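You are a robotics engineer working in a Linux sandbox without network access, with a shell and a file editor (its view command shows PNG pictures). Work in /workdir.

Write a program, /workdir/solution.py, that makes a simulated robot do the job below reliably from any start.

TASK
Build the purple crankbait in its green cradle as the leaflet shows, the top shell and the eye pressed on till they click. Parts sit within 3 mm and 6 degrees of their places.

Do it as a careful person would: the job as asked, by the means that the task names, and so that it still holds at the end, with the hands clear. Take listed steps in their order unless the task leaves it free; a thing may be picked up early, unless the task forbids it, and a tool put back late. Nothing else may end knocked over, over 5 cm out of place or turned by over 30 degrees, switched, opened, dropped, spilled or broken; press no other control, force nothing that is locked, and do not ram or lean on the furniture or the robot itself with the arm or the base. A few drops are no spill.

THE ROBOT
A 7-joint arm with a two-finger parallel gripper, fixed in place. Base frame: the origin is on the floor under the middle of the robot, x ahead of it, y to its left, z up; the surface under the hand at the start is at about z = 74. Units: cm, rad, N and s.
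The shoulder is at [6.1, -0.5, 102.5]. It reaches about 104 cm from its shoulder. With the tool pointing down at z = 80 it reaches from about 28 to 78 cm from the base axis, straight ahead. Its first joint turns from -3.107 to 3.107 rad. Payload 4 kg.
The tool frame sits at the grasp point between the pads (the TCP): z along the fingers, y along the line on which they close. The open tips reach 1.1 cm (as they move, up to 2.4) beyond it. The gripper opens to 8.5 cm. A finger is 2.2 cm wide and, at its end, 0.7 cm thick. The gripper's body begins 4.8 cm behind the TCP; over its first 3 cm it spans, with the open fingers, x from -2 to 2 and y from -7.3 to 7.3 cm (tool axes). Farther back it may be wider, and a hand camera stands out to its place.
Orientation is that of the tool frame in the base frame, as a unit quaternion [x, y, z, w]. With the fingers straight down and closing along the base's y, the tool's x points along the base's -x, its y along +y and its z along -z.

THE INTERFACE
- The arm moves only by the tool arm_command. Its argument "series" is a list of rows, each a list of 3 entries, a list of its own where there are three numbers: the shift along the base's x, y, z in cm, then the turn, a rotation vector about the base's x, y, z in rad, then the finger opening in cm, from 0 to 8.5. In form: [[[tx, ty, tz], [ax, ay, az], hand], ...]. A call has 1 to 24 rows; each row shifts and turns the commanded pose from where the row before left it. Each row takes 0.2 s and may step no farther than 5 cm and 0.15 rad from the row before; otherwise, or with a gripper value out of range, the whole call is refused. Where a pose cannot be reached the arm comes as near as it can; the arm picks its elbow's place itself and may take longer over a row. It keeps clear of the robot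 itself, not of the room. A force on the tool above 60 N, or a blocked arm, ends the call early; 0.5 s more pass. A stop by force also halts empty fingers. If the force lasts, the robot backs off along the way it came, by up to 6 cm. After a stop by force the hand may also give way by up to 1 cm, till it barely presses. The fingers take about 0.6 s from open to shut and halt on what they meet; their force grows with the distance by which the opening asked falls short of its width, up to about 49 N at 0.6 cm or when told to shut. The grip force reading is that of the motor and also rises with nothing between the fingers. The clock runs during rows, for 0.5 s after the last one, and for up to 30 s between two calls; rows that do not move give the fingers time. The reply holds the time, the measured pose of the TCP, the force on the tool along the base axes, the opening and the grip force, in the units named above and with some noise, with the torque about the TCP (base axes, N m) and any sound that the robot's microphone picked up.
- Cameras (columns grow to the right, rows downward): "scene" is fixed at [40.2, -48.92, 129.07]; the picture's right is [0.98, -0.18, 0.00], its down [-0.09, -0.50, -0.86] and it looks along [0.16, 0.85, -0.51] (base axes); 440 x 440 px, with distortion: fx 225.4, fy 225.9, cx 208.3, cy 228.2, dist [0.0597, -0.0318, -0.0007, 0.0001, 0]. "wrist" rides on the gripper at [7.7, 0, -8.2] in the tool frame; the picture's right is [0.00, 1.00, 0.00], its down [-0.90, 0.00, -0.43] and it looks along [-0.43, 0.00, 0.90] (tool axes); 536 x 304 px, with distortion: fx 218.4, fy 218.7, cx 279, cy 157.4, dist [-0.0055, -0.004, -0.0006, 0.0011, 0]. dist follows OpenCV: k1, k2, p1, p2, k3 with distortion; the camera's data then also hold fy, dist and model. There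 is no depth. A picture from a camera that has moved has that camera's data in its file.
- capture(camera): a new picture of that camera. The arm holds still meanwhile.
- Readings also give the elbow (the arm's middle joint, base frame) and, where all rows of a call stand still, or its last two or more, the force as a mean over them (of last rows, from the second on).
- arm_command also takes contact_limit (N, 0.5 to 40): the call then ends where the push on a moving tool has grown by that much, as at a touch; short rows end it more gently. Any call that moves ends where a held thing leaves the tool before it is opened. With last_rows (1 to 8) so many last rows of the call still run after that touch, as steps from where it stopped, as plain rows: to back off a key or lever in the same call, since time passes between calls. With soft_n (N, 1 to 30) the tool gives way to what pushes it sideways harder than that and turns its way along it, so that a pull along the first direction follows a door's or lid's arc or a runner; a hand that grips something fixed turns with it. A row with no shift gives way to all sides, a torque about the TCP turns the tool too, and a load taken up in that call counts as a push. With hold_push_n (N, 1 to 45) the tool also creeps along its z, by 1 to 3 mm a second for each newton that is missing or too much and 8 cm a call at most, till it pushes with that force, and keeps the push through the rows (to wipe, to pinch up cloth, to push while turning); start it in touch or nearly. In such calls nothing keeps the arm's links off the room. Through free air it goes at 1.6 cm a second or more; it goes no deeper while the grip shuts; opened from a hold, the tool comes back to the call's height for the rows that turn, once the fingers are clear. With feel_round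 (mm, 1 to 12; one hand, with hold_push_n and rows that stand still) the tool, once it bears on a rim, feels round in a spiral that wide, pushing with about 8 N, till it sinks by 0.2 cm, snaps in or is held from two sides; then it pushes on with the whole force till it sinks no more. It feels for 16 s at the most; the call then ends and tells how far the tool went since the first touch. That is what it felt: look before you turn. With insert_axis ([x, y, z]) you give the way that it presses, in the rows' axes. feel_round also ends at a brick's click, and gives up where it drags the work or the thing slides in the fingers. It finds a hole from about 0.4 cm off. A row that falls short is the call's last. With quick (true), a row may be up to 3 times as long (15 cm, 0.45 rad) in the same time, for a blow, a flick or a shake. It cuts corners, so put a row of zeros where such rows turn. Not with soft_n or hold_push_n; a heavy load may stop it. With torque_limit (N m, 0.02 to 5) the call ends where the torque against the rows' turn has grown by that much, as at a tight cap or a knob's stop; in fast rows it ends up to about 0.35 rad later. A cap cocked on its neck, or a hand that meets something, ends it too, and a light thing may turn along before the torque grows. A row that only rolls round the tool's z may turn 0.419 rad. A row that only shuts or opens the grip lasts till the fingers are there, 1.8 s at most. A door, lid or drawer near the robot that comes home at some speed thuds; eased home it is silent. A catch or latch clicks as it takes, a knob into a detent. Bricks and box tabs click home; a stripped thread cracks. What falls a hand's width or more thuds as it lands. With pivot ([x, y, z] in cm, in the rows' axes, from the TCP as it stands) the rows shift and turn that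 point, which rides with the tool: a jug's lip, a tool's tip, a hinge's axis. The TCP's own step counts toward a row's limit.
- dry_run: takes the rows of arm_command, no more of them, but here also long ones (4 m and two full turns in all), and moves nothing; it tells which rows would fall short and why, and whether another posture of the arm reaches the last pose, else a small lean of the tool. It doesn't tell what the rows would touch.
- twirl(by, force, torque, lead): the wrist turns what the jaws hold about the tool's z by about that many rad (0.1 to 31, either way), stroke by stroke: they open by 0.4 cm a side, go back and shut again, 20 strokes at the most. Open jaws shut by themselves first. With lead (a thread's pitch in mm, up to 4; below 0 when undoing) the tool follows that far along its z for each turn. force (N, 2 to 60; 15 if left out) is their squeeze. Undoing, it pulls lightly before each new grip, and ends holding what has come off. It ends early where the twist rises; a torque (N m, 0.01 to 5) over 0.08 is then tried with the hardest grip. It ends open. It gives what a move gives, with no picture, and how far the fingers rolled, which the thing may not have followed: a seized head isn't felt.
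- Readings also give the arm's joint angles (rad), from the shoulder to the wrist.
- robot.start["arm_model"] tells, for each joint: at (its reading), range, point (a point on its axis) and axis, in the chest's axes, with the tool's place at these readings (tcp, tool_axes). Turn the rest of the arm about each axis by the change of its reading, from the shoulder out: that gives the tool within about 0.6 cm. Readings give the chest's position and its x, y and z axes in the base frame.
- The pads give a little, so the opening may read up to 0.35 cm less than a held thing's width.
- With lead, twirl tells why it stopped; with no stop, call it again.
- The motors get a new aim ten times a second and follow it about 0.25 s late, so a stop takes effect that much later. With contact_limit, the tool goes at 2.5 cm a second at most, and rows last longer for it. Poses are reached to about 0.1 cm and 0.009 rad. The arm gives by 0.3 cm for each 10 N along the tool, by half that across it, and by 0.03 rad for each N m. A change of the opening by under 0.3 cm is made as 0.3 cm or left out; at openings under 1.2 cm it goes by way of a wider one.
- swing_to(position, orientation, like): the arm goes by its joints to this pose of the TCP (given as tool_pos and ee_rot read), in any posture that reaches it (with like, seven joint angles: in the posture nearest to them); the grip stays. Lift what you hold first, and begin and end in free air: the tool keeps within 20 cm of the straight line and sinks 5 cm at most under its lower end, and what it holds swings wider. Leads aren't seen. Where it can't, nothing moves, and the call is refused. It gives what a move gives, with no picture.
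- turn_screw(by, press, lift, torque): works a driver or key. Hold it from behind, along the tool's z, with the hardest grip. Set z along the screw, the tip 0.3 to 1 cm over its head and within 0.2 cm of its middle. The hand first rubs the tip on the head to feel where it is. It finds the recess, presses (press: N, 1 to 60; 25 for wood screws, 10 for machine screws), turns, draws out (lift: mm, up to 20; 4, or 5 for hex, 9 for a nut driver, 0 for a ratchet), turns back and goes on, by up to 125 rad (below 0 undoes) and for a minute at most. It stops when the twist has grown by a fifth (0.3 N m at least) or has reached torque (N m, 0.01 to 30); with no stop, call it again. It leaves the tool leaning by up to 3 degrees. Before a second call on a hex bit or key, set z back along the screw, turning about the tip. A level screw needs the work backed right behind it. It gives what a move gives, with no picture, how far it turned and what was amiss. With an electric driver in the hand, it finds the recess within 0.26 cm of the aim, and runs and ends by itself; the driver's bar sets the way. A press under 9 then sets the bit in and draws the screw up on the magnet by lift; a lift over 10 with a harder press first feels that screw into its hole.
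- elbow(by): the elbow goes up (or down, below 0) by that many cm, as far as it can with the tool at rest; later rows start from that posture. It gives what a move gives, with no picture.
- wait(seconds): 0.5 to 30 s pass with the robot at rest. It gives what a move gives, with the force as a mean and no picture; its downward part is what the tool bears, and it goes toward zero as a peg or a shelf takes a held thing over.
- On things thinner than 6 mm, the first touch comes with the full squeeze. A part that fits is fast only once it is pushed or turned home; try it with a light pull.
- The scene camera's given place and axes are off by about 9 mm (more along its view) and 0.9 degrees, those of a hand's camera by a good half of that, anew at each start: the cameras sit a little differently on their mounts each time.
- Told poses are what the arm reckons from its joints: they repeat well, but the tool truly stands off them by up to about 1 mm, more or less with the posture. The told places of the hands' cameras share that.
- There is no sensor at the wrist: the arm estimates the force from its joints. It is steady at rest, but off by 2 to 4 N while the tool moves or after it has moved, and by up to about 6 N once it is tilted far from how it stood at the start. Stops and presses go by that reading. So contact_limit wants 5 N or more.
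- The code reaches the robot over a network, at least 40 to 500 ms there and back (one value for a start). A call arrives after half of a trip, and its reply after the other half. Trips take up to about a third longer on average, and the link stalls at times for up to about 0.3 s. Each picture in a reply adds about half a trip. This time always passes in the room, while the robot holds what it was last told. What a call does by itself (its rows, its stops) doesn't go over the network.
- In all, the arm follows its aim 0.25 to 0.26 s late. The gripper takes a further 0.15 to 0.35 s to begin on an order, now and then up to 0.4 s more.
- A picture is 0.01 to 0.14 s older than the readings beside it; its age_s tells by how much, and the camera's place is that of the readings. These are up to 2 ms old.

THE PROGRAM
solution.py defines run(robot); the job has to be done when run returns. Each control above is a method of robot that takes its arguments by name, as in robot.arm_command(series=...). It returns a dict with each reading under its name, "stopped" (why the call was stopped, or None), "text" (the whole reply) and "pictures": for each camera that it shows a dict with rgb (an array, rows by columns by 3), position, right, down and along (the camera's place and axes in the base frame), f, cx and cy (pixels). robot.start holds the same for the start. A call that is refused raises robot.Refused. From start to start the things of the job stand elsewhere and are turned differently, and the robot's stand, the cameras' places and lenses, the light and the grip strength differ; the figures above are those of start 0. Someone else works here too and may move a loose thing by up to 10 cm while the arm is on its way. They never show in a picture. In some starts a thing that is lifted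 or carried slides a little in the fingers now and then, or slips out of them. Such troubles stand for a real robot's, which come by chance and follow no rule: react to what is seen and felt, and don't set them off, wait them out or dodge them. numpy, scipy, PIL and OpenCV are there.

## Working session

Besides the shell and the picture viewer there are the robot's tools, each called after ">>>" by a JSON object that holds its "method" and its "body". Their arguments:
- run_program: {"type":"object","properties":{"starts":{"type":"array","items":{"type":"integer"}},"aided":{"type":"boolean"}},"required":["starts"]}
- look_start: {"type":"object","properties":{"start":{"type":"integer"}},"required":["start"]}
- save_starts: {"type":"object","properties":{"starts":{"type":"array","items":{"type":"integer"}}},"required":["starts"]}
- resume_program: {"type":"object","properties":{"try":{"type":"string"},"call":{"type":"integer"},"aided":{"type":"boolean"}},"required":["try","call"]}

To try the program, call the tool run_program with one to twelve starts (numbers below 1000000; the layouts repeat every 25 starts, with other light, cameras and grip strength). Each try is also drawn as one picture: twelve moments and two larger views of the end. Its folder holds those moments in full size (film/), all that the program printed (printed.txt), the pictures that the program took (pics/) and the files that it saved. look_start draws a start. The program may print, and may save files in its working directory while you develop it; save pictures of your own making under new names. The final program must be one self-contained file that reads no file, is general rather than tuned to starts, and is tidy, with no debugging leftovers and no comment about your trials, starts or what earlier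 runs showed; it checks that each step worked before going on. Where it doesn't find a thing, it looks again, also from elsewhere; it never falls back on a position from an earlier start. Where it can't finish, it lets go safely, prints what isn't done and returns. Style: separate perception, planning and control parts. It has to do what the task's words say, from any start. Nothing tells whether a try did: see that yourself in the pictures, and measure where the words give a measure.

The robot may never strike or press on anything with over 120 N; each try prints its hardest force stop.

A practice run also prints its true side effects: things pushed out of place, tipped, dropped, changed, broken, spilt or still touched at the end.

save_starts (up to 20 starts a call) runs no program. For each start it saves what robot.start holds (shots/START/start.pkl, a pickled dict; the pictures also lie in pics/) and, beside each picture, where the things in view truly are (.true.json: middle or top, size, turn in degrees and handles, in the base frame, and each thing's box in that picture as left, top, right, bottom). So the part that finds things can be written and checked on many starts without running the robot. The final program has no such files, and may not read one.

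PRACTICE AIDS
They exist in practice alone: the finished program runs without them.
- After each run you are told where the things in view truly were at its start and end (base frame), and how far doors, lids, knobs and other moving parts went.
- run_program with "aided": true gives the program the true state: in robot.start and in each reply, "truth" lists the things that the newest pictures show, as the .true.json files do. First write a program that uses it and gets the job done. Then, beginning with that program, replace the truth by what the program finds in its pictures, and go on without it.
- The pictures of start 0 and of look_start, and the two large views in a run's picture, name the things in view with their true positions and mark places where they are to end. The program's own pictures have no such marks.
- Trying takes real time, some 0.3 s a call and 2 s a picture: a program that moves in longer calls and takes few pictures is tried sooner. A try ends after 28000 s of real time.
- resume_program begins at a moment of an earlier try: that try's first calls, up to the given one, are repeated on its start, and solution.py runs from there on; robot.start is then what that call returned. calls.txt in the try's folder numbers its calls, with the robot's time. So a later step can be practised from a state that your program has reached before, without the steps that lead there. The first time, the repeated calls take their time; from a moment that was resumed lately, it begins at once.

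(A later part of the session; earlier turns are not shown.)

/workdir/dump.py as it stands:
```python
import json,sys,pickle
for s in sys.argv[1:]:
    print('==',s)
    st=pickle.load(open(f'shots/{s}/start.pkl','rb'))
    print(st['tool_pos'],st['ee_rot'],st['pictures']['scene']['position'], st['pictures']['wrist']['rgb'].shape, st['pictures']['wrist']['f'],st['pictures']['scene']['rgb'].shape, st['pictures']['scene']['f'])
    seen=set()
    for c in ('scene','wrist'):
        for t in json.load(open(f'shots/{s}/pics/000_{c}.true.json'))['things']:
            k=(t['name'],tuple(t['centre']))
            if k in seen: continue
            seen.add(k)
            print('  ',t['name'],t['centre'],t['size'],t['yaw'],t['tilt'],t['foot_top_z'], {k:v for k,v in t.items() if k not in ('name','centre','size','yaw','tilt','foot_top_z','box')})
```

```bash
cd /workdir; mkdir -p dev; cat > dev/xlib.py <<'E'
import numpy as np, pickle
from scipy.spatial.transform import Rotation as Rot
R0=Rot.from_quat([0,1,0,0]).as_matrix()
def rz(a): return Rot.from_rotvec([0,0,a]).as_matrix()
def ry(a): return Rot.from_rotvec([0,a,0]).as_matrix()
def rx(a): return Rot.from_rotvec([a,0,0]).as_matrix()
CAMP=np.array([7.7,0,-8.2]); CAMA=np.array([-0.43,0,0.9028])
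class Arm:
    def __init__(s,robot):
        s.r=robot; s.last=robot.start; s.g=8.5; s.pics=[]
    @property
    def p(s): return np.array(s.last['tool_pos'],float)
    @property
    def R(s): return Rot.from_quat(s.last['ee_rot']).as_matrix()
    def go(s,p,R=None,g=None,step=4.0,**kw):
        if R is None: R=s.R
        if g is not None: s.g=g
        p=np.array(p,float)
        while True:
            d=p-s.p; w=Rot.from_matrix(R@s.R.T).as_rotvec()
            n=max(1,int(np.ceil(max(np.linalg.norm(d)/step,np.linalg.norm(w)/0.14))))
            s.last=s.r.arm_command(series=[[list(d/n),list(w/n),s.g]]*min(n,24),**kw)
            if n<=24 or s.last['stopped']: break
        print('go',np.round(p,2),'err',np.round(s.p-p,2),np.round(Rot.from_matrix(s.R@R.T).as_rotvec(),3),s.last['stopped'],s.last['time_s'],s.last['contact_force'],s.last['finger_gap'])
        return s.last
    def cap(s,cam='wrist'):
        r=s.r.capture(camera=cam)
        s.pics.append(r)
        return r
    def look(s,target,R,dist):
        cam=np.array(target)-R@CAMA*dist
        s.go(cam-R@CAMP,R); return s.cap()
    def save(s): pickle.dump(s.pics,open('caps.pkl','wb'))
E
cat > dev/x1.py <<'E'
def run(robot):
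    a=Arm(robot)
    R=ry(-np.radians(29.5))@R0
    up=np.array([np.sin(np.radians(35)),0,np.cos(np.radians(35))])
    c=np.array([83.0,0.4,88.0])
    r=a.look(c,R,36)
    print(a.last['text']); print(r['text']); print(r.keys(), a.last.keys())
    for v in (9,1,-7):
        for y in (15,5,-5,-15):
            a.look(c+up*v+[0,y,0],R,16)
    a.save()
E
cat dev/xlib.py dev/x1.py > solution.py
```

```text
(no output)
```

>>> {"method": "run_program", "body": {"starts": [14], "aided": true}}

```text
start 14: the program ran to its end; ended at 23 s after 26 calls; force stops 0; side effects: none; picture: runs/003_start14/film.png
truly, at the start (base frame, cm): lure cradle middle [62.2, -0.4, 75.2], turned -77.0 degrees; open lure shell middle [51.5, 37.8, 76.1], turned -111.0 degrees; rattle ball middle [48.7, -23.6, 76.5], turned 0.0 degrees; rattle ball middle [48.6, -28.6, 76.5], turned 0.0 degrees; rattle ball middle [48.6, -33.6, 76.5], turned 0.0 degrees; lead ballast middle [60.9, -23.7, 76.7], turned 0.0 degrees; lead ballast middle [60.8, -28.7, 76.7], turned 0.0 degrees; brass swivel middle [54.2, -23.7, 76.5], turned 0.0 degrees; brass swivel middle [54.2, -28.7, 76.5], turned 0.0 degrees; brass swivel middle [54.1, -33.7, 76.5], turned 0.0 degrees; diving lip middle [62.0, -35.2, 77.2], turned 0.0 degrees; top lure shell middle [65.4, 28.3, 76.5], turned -94.0 degrees; crankbait eye middle [50.8, -37.6, 76.3], turned -90.0 degrees; shell board middle [60.4, 28.6, 75.3], turned -94.0 degrees; crankbait leaflet middle [83.6, 0.4, 87.3], turned -90.0 degrees
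truly, at the end (base frame, cm): lure cradle middle [62.2, -0.4, 75.2], turned -77.0 degrees; open lure shell middle [51.5, 37.8, 76.1], turned -111.0 degrees; diving lip middle [62.0, -35.2, 77.2], turned 0.0 degrees; crankbait leaflet middle [83.6, 0.4, 87.3], turned -90.0 degrees; fittings board middle [55.8, -29.7, 75.2], turned -90.0 degrees
go [ 64.26   0.4  105.32] err [-0.   -0.02 -0.03] [0.003 0.003 0.005] None 1.7 [-0.2, -1.1, 0.2] 8.53
time_s: 1.7
tool_pos: [64.26, 0.38, 105.29]
ee_rot: [-0.002, 0.967, 0.002, 0.253]
contact_force: [-0.2, -1.1, 0.2]
moment: [0.12, -0.03, 0.17]
finger_gap: 8.53
gripper_force: 0.1
joint angles: [-0.773, 0.831, -1.571, 1.548, 1.201, 1.225, 2.302]
elbow: [27.11, -22.19, 131.3]
joints allow a turn about the tool's z of: [6.283, -0.698]
chest position: [-0.01, 0.01, 102.49]
chest axes: [[1.0, 0.0, 0.0], [0.0, 1.0, 0.0], [0.0, 0.0, 1.0]]
taken
dict_keys(['stopped', 'text', 'taken', 'truth', 'pictures']) dict_keys(['stopped', 'text', 'time_s', 'tool_pos', 'ee_rot', 'contact_force', 'moment', 'finger_gap', 'gripper_force', 'joint angles', 'elbow', "joints allow a turn about the tool's z of", 'chest position', 'chest axes', 'truth', 'pictures'])
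go [ 85.8   15.4  101.21] err [-0.    0.08 -0.03] [ 0.002  0.003 -0.006] None 3.8 [-0.4, -2.0, 1.1] 8.53
go [ 85.8    5.4  101.21] err [ 0.01 -0.04  0.03] [-0.008 -0.009 -0.002] None 5.1 [-0.6, -0.6, 0.9] 8.53
go [ 85.8   -4.6  101.21] err [-0.03  0.04  0.08] [ 0.007 -0.003  0.004] None 6.3 [-2.4, -0.2, 1.6] 8.53
go [ 85.8  -14.6  101.21] err [ 0.11  0.05 -0.04] [ 0.001  0.007 -0.002] None 8.3 [-0.6, -0.4, 1.1] 8.53
go [81.21 15.4  94.66] err [-0.02 -0.27 -0.07] [-0.001 -0.005 -0.002] None 11.3 [-1.2, -0.9, 1.4] 8.53
go [81.21  5.4  94.66] err [-0.1   0.2   0.12] [-0.003 -0.001  0.003] None 13.3 [-0.3, -1.2, 1.9] 8.53
go [81.21 -4.6  94.66] err [ 0.01 -0.02 -0.03] [-0.001 -0.001  0.004] None 14.7 [-1.6, -1.3, 0.6] 8.53
go [ 81.21 -14.6   94.66] err [ 0.03 -0.04 -0.05] [ 0.001  0.003 -0.004] None 16.6 [1.1, -1.4, 1.0] 8.53
go [76.62 15.4  88.1 ] err [-0.02 -0.08  0.03] [-0.004  0.003 -0.001] None 18.8 [-1.5, -1.0, 1.5] 8.53
go [76.62  5.4  88.1 ] err [-0.03 -0.01 -0.02] [ 0.005 -0.001  0.003] None 20.1 [-0.7, -0.4, 0.8] 8.53
go [76.62 -4.6  88.1 ] err [0.02 0.02 0.05] [ 0.003  0.001 -0.003] None 21.3 [-1.4, -1.7, 2.1] 8.53
go [ 76.62 -14.6   88.1 ] err [ 0.02  0.03 -0.01] [0.003 0.001 0.003] None 22.5 [-0.6, -0.6, 1.7] 8.53
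```

```bash
cd /workdir; ls runs/003_start14 runs/003_start14/*/; cat runs/003_start14/calls.txt | head -5; cat > dev/mont.py <<'E'
import sys,cv2,numpy as np
# usage: mont.py out cols scale rot files...
out,cols,sc,rot=sys.argv[1],int(sys.argv[2]),float(sys.argv[3]),int(sys.argv[4])
ims=[cv2.imread(f) for f in sys.argv[5:]]
ims=[cv2.resize(np.rot90(i,rot),None,fx=sc,fy=sc,interpolation=cv2.INTER_CUBIC if sc>1 else cv2.INTER_AREA) for i in ims]
h=max(i.shape[0] for i in ims); w=max(i.shape[1] for i in ims)
W=np.zeros((h*((len(ims)+cols-1)//cols),w*cols,3),np.uint8)
for k,(i,f) in enumerate(zip(ims,sys.argv[5:])):
    i=i.copy(); cv2.putText(i,f.split('/')[-1][:-4],(2,12),0,0.4,(0,255,255),1)
    W[k//cols*h:k//cols*h+i.shape[0],k%cols*w:k%cols*w+i.shape[1]]=i
cv2.imwrite(out,W)
E
P=$(ls runs/003_start14/pics/*wrist.png); echo $P
```

```text
runs/003_start14:
calls.txt
caps.pkl
film
film.png
pics
printed.txt
solution.py

runs/003_start14/film/:
00_0s.png
01_0s.png
02_5s.png
03_5s.png
04_11s.png
05_11s.png
06_17s.png
07_17s.png
08_22s.png
09_22s.png
10_23s.png
11_23s.png

runs/003_start14/pics/:
000_scene.json
000_scene.png
000_wrist.json
000_wrist.png
002_wrist.json
002_wrist.png
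004_wrist.json
004_wrist.png
007_wrist.json
007_wrist.png
009_wrist.json
009_wrist.png
011_wrist.json
011_wrist.png
014_wrist.json
014_wrist.png
016_wrist.json
016_wrist.png
018_wrist.json
018_wrist.png
021_wrist.json
021_wrist.png
023_wrist.json
023_wrist.png
025_wrist.json
025_wrist.png
027_wrist.json
027_wrist.png
030_wrist.json
030_wrist.png
1 1.7 s arm_command
2 1.8 s capture
3 3.8 s arm_command
4 3.9 s capture
5 5.1 s arm_command
runs/003_start14/pics/000_wrist.png runs/003_start14/pics/002_wrist.png runs/003_start14/pics/004_wrist.png runs/003_start14/pics/007_wrist.png runs/003_start14/pics/009_wrist.png runs/003_start14/pics/011_wrist.png runs/003_start14/pics/014_wrist.png runs/003_start14/pics/016_wrist.png runs/003_start14/pics/018_wrist.png runs/003_start14/pics/021_wrist.png runs/003_start14/pics/023_wrist.png runs/003_start14/pics/025_wrist.png runs/003_start14/pics/027_wrist.png runs/003_start14/pics/030_wrist.png
```

View /workdir/runs/003_start14/film.png

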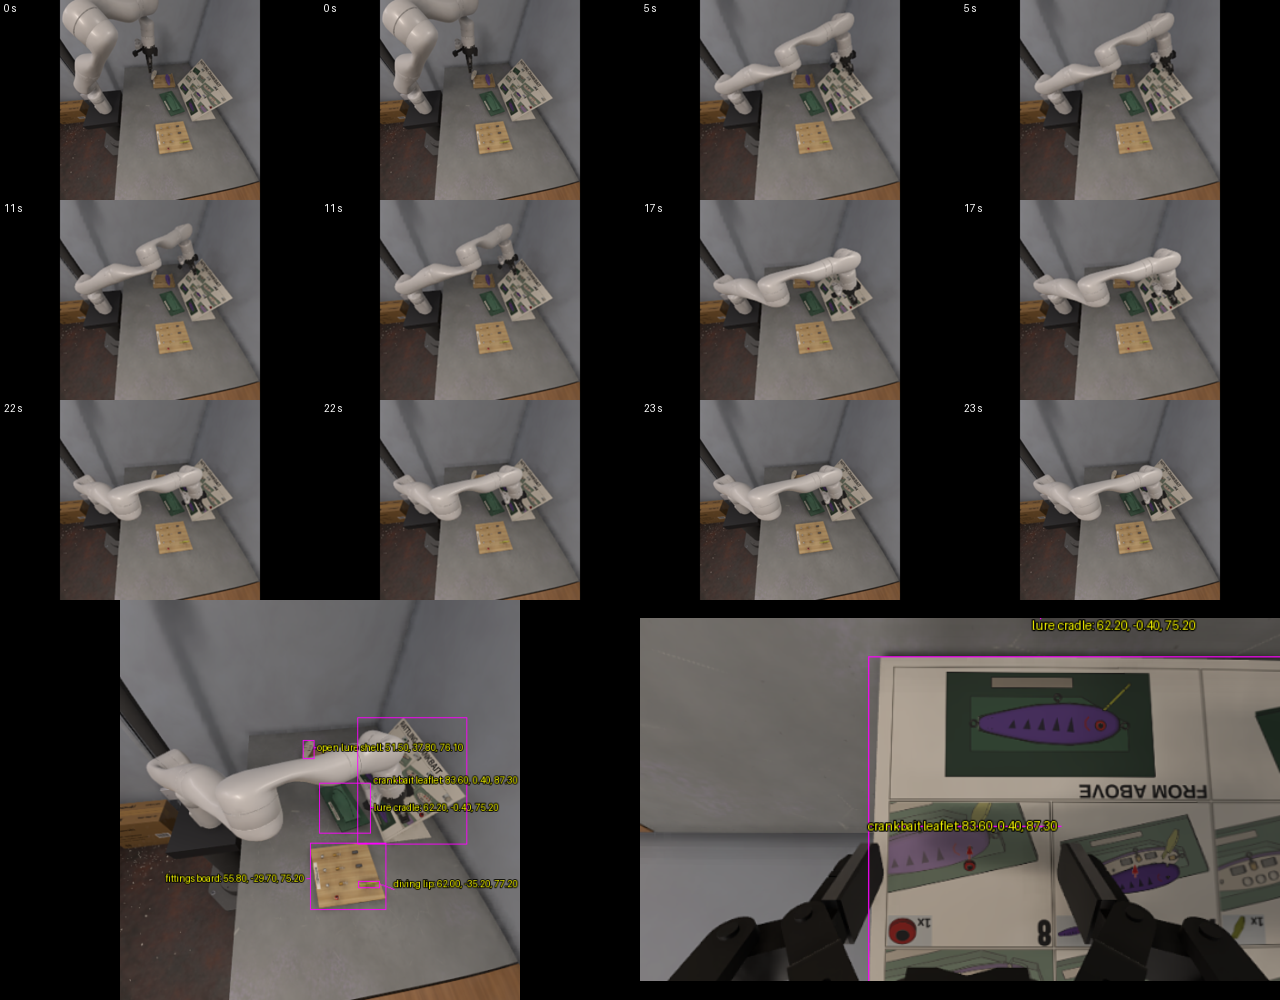

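```bash
cd /workdir/runs/003_start14/pics; python3 ../../../dev/mont.py /tmp/a.png 1 3 2 002_wrist.png; python3 ../../../dev/mont.py /tmp/b.png 2 1.8 2 004_wrist.png 007_wrist.png 009_wrist.png 011_wrist.png;  python3 ../../../dev/mont.py /tmp/c.png 2 1.8 2 014_wrist.png 016_wrist.png 018_wrist.png 021_wrist.png 025_wrist.png 030_wrist.png
```

```text
(no output)
```

View /tmp/a.png

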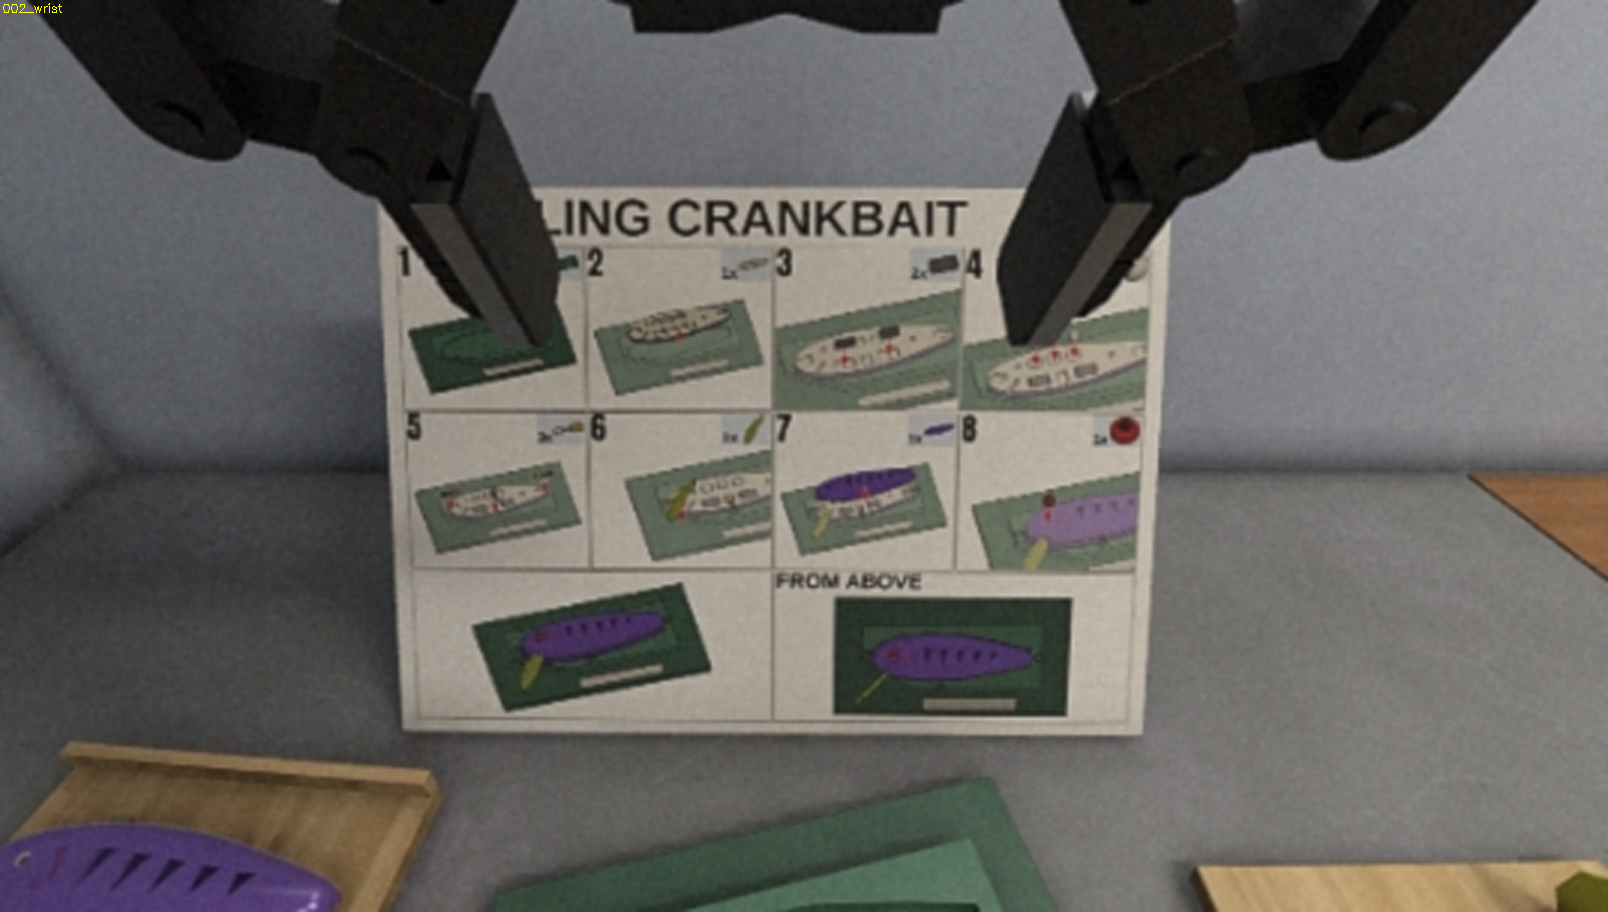

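View /tmp/b.png

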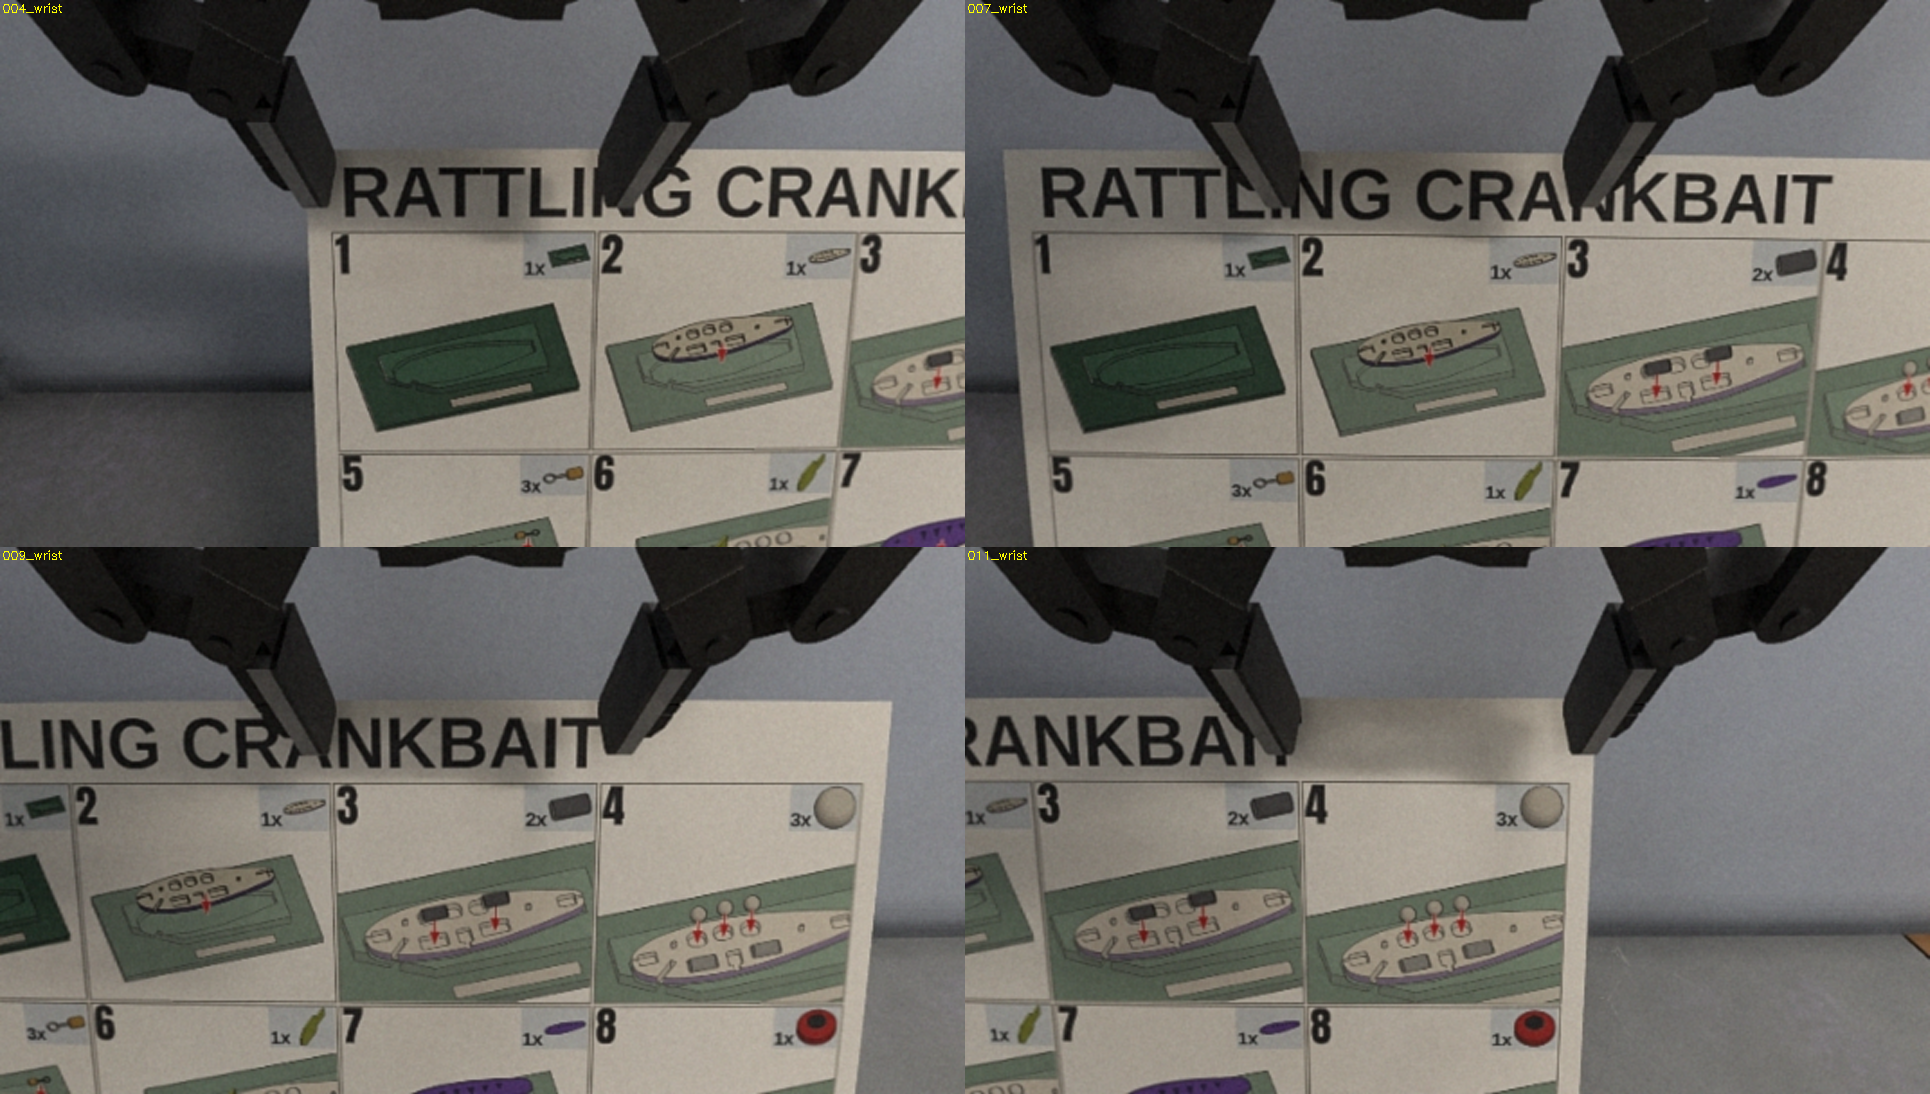

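View /tmp/c.png

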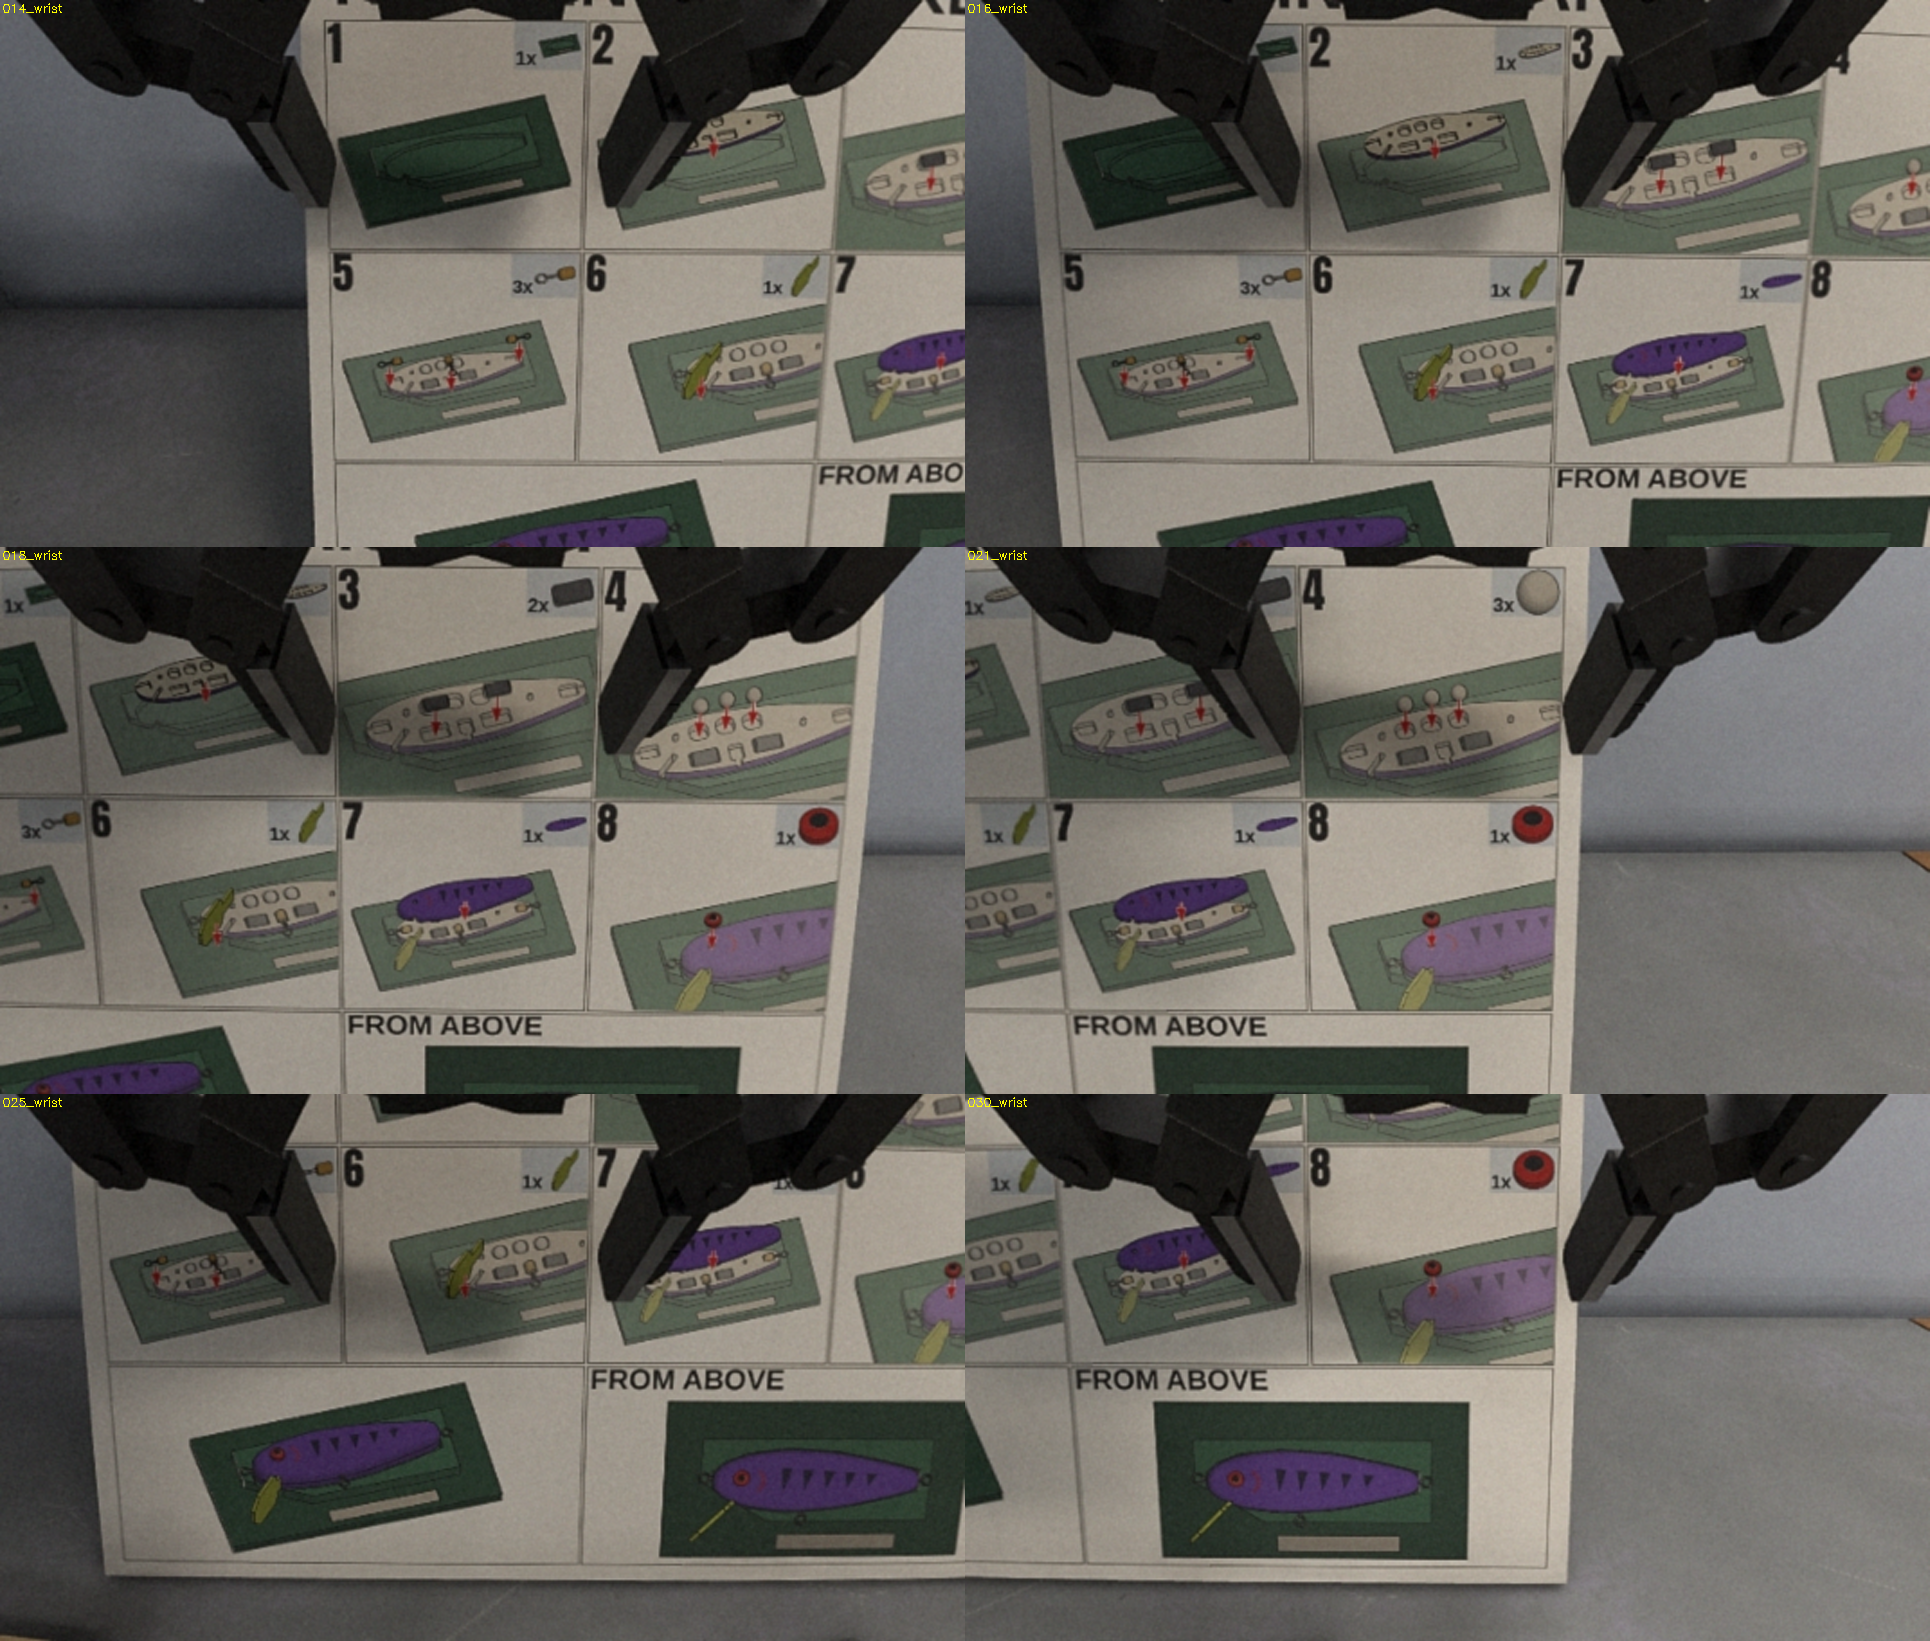

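```bash
cd /workdir; python3 dump.py 21; cat >> dev/xlib.py <<'E'
RD=np.diag([1.,-1,-1])
def ori(yaw,pitch=0): return rz(np.radians(yaw))@ry(np.radians(pitch))@RD
E
cat > dev/x2.py <<'E'
def run(robot):
    a=Arm(robot)
    print(robot.start['joint angles'])
    s=-1 if robot.start['joint angles'][6]>0 else 1
    a.go([48,0,100],ori(180+s*90)); a.go([48,0,100],ori(0)); print(a.last['joint angles'])
    def tour(c,az,d=17):
        c=np.array(c)
        for yaw,pitch,dist in [(0,-25.5,26),(0,-25.5,d-2),(60,-25.5,d),(90,0,d),(140,0,d),(90,25,d+2),(0,0,d),(-60,-25.5,d),(-90,0,d),(-140,0,d),(-90,25,d+2),(0,-60,d+3)]:
            a.look(c,ori(az+yaw,pitch),dist)
        a.go(a.p+[0,0,8],ori(az,-25))
        print(a.last['joint angles'])
    tour([55.7,-4.8,76.4],-5)
    tour([58.2,24.1,77.6],24)
    tour([67.7,23.6,77.2],20)
    tour([51,-33,77],-35)
    tour([61,-33,78],-35,18)
    a.save()
E
cat dev/xlib.py dev/x2.py > solution.py
```

```text
== 21
[45.95, -1.49, 105.42] [0.0, 1.0, 0.0, 0.001] [ 22.75 -64.39 144.88] (304, 536, 3) 218.4 (440, 440, 3) 209.9
   lure cradle [55.7, -4.8, 75.2] [25.0, 13.0, 2.4] -116.0 0 [74.0, 76.4] {}
   open lure shell [58.2, 24.1, 76.7] [17.0, 5.2, 1.9] -93.0 0 [75.8, 77.7] {}
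   rattle ball [47.7, -28.6, 76.5] [1.2, 1.2, 1.2] 8.0 0 [75.9, 77.1] {}
   rattle ball [48.4, -33.5, 76.5] [1.2, 1.2, 1.2] 8.0 0 [75.9, 77.1] {}
   rattle ball [49.2, -38.5, 76.5] [1.2, 1.2, 1.2] 8.0 0 [75.9, 77.1] {}
   lead ballast [59.8, -26.8, 76.7] [2.0, 1.1, 1.1] 8.0 0 [76.1, 77.2] {}
   lead ballast [60.5, -31.7, 76.7] [2.0, 1.1, 1.1] 8.0 0 [76.1, 77.2] {}
   brass swivel [53.2, -27.8, 76.5] [3.1, 1.0, 0.9] 8.0 0 [76.1, 77.0] {}
   brass swivel [53.9, -32.7, 76.5] [3.1, 1.0, 0.9] 8.0 0 [76.1, 77.0] {}
   brass swivel [54.6, -37.7, 76.5] [3.1, 1.0, 0.9] 8.0 0 [76.1, 77.0] {}
   diving lip [62.6, -38.0, 77.2] [6.4, 0.3, 4.0] 8.0 0 [75.2, 79.2] {}
   top lure shell [67.7, 23.6, 76.5] [17.0, 5.2, 1.4] -93.0 0 [75.8, 77.2] {}
   crankbait eye [51.9, -42.1, 76.3] [1.3, 1.3, 1.1] -82.0 0 [75.8, 76.9] {}
   shell board [62.7, 23.9, 75.3] [20.0, 22.0, 2.6] -93.0 0 [74.0, 76.6] {}
```

>>> {"method": "run_program", "body": {"starts": [21], "aided": true}}

```text
start 21: the program ran to its end; ended at 165 s after 127 calls; force stops 0; side effects: none; picture: runs/004_start21/film.png
truly, at the start (base frame, cm): lure cradle middle [55.7, -4.8, 75.2], turned -116.0 degrees; open lure shell middle [58.2, 24.1, 76.7], turned -93.0 degrees; rattle ball middle [47.7, -28.6, 76.5], turned 8.0 degrees; rattle ball middle [48.4, -33.5, 76.5], turned 8.0 degrees; rattle ball middle [49.2, -38.5, 76.5], turned 8.0 degrees; lead ballast middle [59.8, -26.8, 76.7], turned 8.0 degrees; lead ballast middle [60.5, -31.7, 76.7], turned 8.0 degrees; brass swivel middle [53.2, -27.8, 76.5], turned 8.0 degrees; brass swivel middle [53.9, -32.7, 76.5], turned 8.0 degrees; brass swivel middle [54.6, -37.7, 76.5], turned 8.0 degrees; diving lip middle [62.6, -38.0, 77.2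], turned 8.0 degrees; top lure shell middle [67.7, 23.6, 76.5], turned -93.0 degrees; crankbait eye middle [51.9, -42.1, 76.3], turned -82.0 degrees; shell board middle [62.7, 23.9, 75.3], turned -93.0 degrees
truly, at the end (base frame, cm): lure cradle middle [55.7, -4.8, 75.2], turned -116.0 degrees; open lure shell middle [58.2, 24.1, 76.7], turned -93.0 degrees; rattle ball middle [47.7, -28.6, 76.5], turned 8.0 degrees; rattle ball middle [48.4, -33.5, 76.5], turned 8.0 degrees; rattle ball middle [49.2, -38.5, 76.5], turned 8.0 degrees; lead ballast middle [59.8, -26.8, 76.7], turned 8.0 degrees; lead ballast middle [60.5, -31.7, 76.7], turned 8.0 degrees; brass swivel middle [53.2, -27.8, 76.5], turned 8.0 degrees; brass swivel middle [53.9, -32.7, 76.5], turned 8.0 degrees; brass swivel middle [54.6, -37.7, 76.5], turned 8.0 degrees; diving lip middle [62.6, -38.0, 77.2], turned 8.0 degrees; crankbait eye middle [51.9, -42.1, 76.3], turned -82.0 degrees; fittings board middle [55.7, -33.5, 75.2], turned -82.0 degrees; crankbait leaflet middle [85.3, -13.0, 87.3], turned -94.0 degrees
3  0.001  0.   ] None 113.8 [0.3, 1.7, -0.8] 8.51
go [ 51.1  -33.38  84.15] err [ 0.02 -0.06 -0.06] [ 0.001 -0.006  0.006] None 116.1 [-0.6, 1.4, -1.7] 8.51
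go [ 53.41 -29.55  84.92] err [-0.    0.05  0.05] [-0.002 -0.004 -0.01 ] None 118.6 [1.5, 0.3, -1.3] 8.51
go [ 50.68 -32.78  84.15] err [-0.03  0.08 -0.01] [ 0.005 -0.004  0.005] None 121.9 [0.2, 1.0, -1.9] 8.51
go [ 51.3  -29.58  83.28] err [ 0.   -0.02 -0.02] [ 0.001  0.001 -0.003] None 124.8 [-1.6, -0.8, -0.7] 8.51
go [ 51.22 -32.68  84.15] err [-0.01  0.   -0.06] [-0.     0.004  0.   ] None 127.5 [0.0, 0.9, -1.6] 8.51
go [ 51.39 -32.97  84.15] err [0.1  0.06 0.  ] [-0.002  0.002 -0.001] None 129.8 [0.3, 0.3, 0.6] 8.51
go [ 48.59 -36.45  84.92] err [-0.1   0.03 -0.01] [ 0.005 -0.008  0.008] None 132.1 [-0.5, 1.1, -0.1] 8.51
go [ 44.38 -28.36  82.71] err [ 0.68 -1.17  0.26] [ 0.22   0.033 -0.171] None 136.2 [-1.1, -0.9, -2.8] 8.51
go [ 45.06 -29.53  90.97] err [-0.02 -0.03  0.02] [ 0.003 -0.004  0.   ] None 139.7 [-1.5, 1.7, -1.0] 8.51
[2.34, -0.349, 3.054, 2.046, 3.068, -0.316, -2.964]
go [ 58.19 -31.03  93.28] err [-9.98  1.03 -1.74] [ 0.019 -0.009  0.01 ] None 140.8 [-0.1, 1.1, -1.3] 8.51
go [ 58.19 -31.03  83.28] err [-6.8   0.58  5.49] [ 0.031 -0.023  0.017] None 142.3 [-0.6, -0.7, -2.0] 8.51
go [ 57.89 -34.45  85.28] err [-0.01  0.04 -0.  ] [ 0.001 -0.001 -0.002] None 144.8 [-0.2, 1.0, -0.3] 8.51
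go [ 61.02 -32.97  86.05] err [-0.95 -0.53 -0.27] [ 0.095 -0.113 -0.154] None 146.5 [-1.0, 0.5, 0.2] 8.51
go [ 60.99 -32.96  86.05] err [-0.75 -0.26 -0.15] [ 0.128 -0.062 -0.707] None 148.2 [-1.3, 0.9, -3.4] 8.51
go [ 63.86 -28.92  86.55] err [-3.54 -4.22 -0.64] [ 0.465 -0.328  0.171] None 149.3 [-2.2, -0.9, -1.4] 8.51
go [ 61.03 -33.02  86.05] err [-0.62 -0.04 -0.12] [-0.    -0.156  1.194] None 151.3 [0.7, -0.2, -0.8] 8.51
go [ 61.3  -29.58  85.28] err [-0.83 -2.79  0.41] [0.149 0.204 1.717] None 153.4 [-0.6, 0.5, -1.6] 8.51
go [ 60.98 -33.03  86.05] err [-0.6   0.51 -0.33] [-0.241 -0.136  1.911] None 154.9 [-1.8, 1.9, -1.4] 8.51
go [ 60.96 -33.    86.05] err [-0.56  0.33 -0.33] [-0.311 -0.066  2.44 ] None 156.4 [-0.7, 0.5, -0.4] 8.51
go [ 58.14 -37.08  86.55] err [ 2.09  4.32 -0.84] [-0.682 -0.259  1.475] None 157.5 [0.5, 0.9, -0.4] 8.51
go [ 53.91 -28.04  84.53] err [-0.03 -0.04  0.08] [ 0.003  0.002 -0.003] None 160.4 [-2.7, -1.0, -2.5] 8.51
go [ 53.88 -28.08  92.61] err [ 0.05 -0.05  0.03] [-0.    -0.001 -0.001] None 165.2 [-3.3, 0.5, -1.9] 8.51
[1.843, -1.274, 1.323, 1.834, 1.625, 1.557, -1.182]
```

```bash
cd /workdir/runs/004_start21; cut -c1-100 printed.txt | head -50; P=($(ls pics/*wrist.png | tail -n +2)); for k in 0 1 2 3 4; do python3 ../../dev/mont.py /tmp/m$k.png 3 1.2 0 ${P[@]:$((k*12)):12}; done
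```

```text
[2.176, -0.77, 1.407, 1.604, 0.763, 1.66, 2.395]
go [ 48.   0. 100.] err [ 0.02 -0.    0.07] [-0.003  0.003 -0.001] None 3.0 [-1.7, 1.6, 0.7] 8.51
go [ 48.   0. 100.] err [ 0.05 -0.06 -0.09] [-0.004 -0.004 -0.004] None 6.0 [-0.1, 1.1, -1.0] 8.51
[2.52, -0.384, 2.346, 1.665, 0.293, 1.211, -0.244]
go [52.28 -4.5  91.68] err [-0.07  0.05  0.01] [-0.002 -0.001  0.007] None 7.9 [-2.0, -3.5, 0.5] 8.5
go [52.29 -4.5  80.68] err [ 0.04 -0.16  0.01] [0.001 0.001 0.003] None 11.7 [-0.6, 1.3, -0.6] 8.51
go [53.73 -7.61 82.68] err [0.01 0.09 0.03] [ 0.002 -0.004 -0.001] None 14.7 [-1.1, 1.1, 0.9] 8.51
go [55.67 -5.19 83.55] err [ 0.04  0.01 -0.04] [-0.004  0.002 -0.005] None 17.3 [0.1, 1.8, -0.7] 8.5
go [55.98 -5.08 83.55] err [0.03 0.01 0.11] [ 0.001 -0.003 -0.   ] None 20.4 [-1.9, 1.0, -2.5] 8.51
go [56.07 -0.61 84.32] err [ 0.07 -0.06 -0.04] [ 0.001 -0.002 -0.007] None 22.7 [-0.6, -1.3, 0.4] 8.
go [55.31 -4.77 83.55] err [-0.06  0.13 -0.06] [-0.002 -0.004  0.005] None 26.1 [-1.7, 0.4, -1.3] 8.
go [54.25 -1.69 82.68] err [-0.01 -0.03  0.05] [ 0.004 -0.002  0.004] None 29.0 [-1.6, -1.0, -0.6] 8
go [55.73 -4.41 83.55] err [ 0.08 -0.02 -0.03] [-0.004 -0.001 -0.002] None 31.0 [-2.0, 1.1, -0.2] 8.
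go [56.02 -4.58 83.55] err [ 0.02  0.02 -0.02] [ 0.003 -0.001  0.   ] None 33.5 [0.4, 0.8, 0.3] 8.51
go [55.33 -8.99 84.32] err [-0.13  0.01  0.03] [ 0.006 -0.005  0.004] None 35.8 [0.9, 0.2, -0.9] 8.5
go [47.65 -4.1  82.11] err [ 2.32 -1.39  0.61] [ 0.364  0.307 -0.373] None 39.0 [0.2, 1.0, -1.4] 8.5
go [49.97 -5.49 90.72] err [ 0.03 -0.04  0.03] [ 0.006  0.    -0.004] None 41.6 [-1.4, 2.1, -1.3] 8.
[2.051, -0.541, 1.911, 2.204, 1.183, 0.572, -1.045]
go [55.06 22.7  92.88] err [-0.02  0.08 -0.04] [-0.004  0.001 -0.003] None 44.0 [0.5, 0.0, -0.2] 8.5
go [55.07 22.71 81.88] err [-0.06 -0.01  0.02] [ 0.001 -0.002  0.007] None 45.5 [-2.3, -0.5, -1.6] 8
go [57.84 20.69 83.88] err [-0.02  0.    0.04] [ 0.002 -0.004 -0.002] None 48.3 [0.1, 1.6, -0.8] 8.5
go [58.36 23.74 84.75] err [ 0.06 -0.07  0.07] [-0.003 -0.001 -0.001] None 50.3 [-0.8, 0.5, 0.2] 8.5
go [58.57 23.99 84.75] err [-0.01  0.06 -0.06] [ 0.006 -0.003 -0.004] None 52.6 [-1.0, 1.1, 0.7] 8.5
go [56.49 27.95 85.52] err [ 1.53 -2.94 -0.57] [0.212 0.241 0.603] None 54.1 [-0.5, -0.5, -1.3] 8.51
go [57.84 23.94 84.75] err [-0.   -0.06  0.1 ] [-0.002 -0.     0.002] None 58.3 [-0.9, 0.2, -0.7] 8.
go [55.43 26.12 83.88] err [ 0.89 -0.84  0.3 ] [0.021 0.155 0.342] None 60.8 [-2.1, 0.4, 0.4] 8.51
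go [58.04 24.46 84.75] err [ 0.07 -0.06  0.  ] [-0.004  0.005 -0.006] None 63.1 [0.2, -0.1, 0.7] 8.5
go [58.37 24.45 84.75] err [-0.    0.01 -0.02] [-0.004 -0.     0.002] None 65.7 [-1.0, 1.1, -0.9] 8.
go [59.91 20.25 85.52] err [-0.08  0.07 -0.05] [ 0.005 -0.002  0.002] None 68.0 [0.7, 1.2, -0.9] 8.5
go [50.81 20.81 83.31] err [ 0.89 -0.05  0.28] [ 0.046  0.113 -0.096] None 72.3 [-0.2, -0.6, -1.9] 8
go [51.7  20.76 91.59] err [-0.01  0.   -2.65] [ 0.088 -0.152 -0.04 ] None 74.6 [-0.7, 0.8, -0.2] 8.
[3.061, -0.456, 2.559, 2.22, 1.958, 0.243, -1.899]
go [64.47 22.43 92.48] err [ 0.03 -0.06 -0.01] [-0.003  0.011  0.003] None 76.8 [-1.8, -1.6, -2.8] 8
go [64.48 22.43 81.48] err [-0.04  0.11  0.06] [ 0.003 -0.001  0.002] None 78.4 [-1.0, 1.3, -1.2] 8.
go [67.1  20.22 83.48] err [-0.04 -0.01 -0.04] [ 0.003 -0.003 -0.002] None 81.0 [-0.6, 0.0, -1.9] 8.
go [67.83 23.23 84.35] err [-0.01 -0.49  0.  ] [ 0.046 -0.    -0.054] None 83.0 [0.6, 0.8, 0.1] 8.51
go [68.07 23.47 84.35] err [-0.1  -0.86 -0.06] [ 0.043  0.02  -0.869] None 84.0 [-0.4, 2.4, -1.1] 8.
go [66.26 27.56 85.12] err [ 1.71 -4.96 -0.83] [0.456 0.149 0.004] None 85.2 [-0.4, 2.4, -1.1] 8.51
go [67.33 23.47 84.35] err [ 0.46 -0.87 -0.08] [ 0.03  -0.034  1.172] None 86.9 [0.8, 0.3, -1.6] 8.5
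go [65.07 25.8  83.48] err [ 0.87 -1.02  0.23] [-0.066  0.143  0.68 ] None 90.3 [-2.2, 0.3, -1.3] 8.
go [67.57 23.97 84.35] err [-1.5   0.65 -0.62] [-0.292 -0.22   1.191] None 91.4 [-0.9, 0.7, -1.2] 8.
go [67.9  23.94 84.35] err [-1.86  0.52 -0.61] [-0.392 -0.094  1.983] None 92.5 [-1.5, 0.7, -1.2] 8.
go [69.14 19.64 85.12] err [ 0.04 -0.03  0.04] [ 0.005  0.004 -0.   ] None 95.7 [0.3, 1.6, -1.9] 8.5
go [60.1  20.83 82.91] err [-0.12 -0.04  0.03] [-0.004 -0.003  0.004] None 99.6 [-0.4, 1.9, -3.0] 8.
go [59.98 20.79 90.94] err [ 0.03  0.01 -0.1 ] [ 0.    -0.004 -0.003] None 102.6 [-2.4, -0.4, -0.6] 
[2.723, -1.134, 1.562, 1.785, 1.529, 1.267, -1.082]
go [ 48.19 -31.03  92.28] err [0.09 0.15 0.01] [ 0.002  0.    -0.003] None 106.8 [-2.7, 0.1, -1.8] 8
go [ 48.19 -31.03  81.28] err [-0.03  0.1  -0.01] [-0.001 -0.002  0.005] None 108.3 [-1.3, 0.6, -2.1
go [ 47.89 -34.45  83.28] err [ 0.04 -0.24  0.07] [ 0.001  0.002 -0.004] None 111.7 [-0.1, -0.1, -0.
go [ 50.78 -33.32  84.15] err [ 0.   -0.02  0.01] [-0.003  0.001  0.   ] None 113.8 [0.3, 1.7, -0.8]
```

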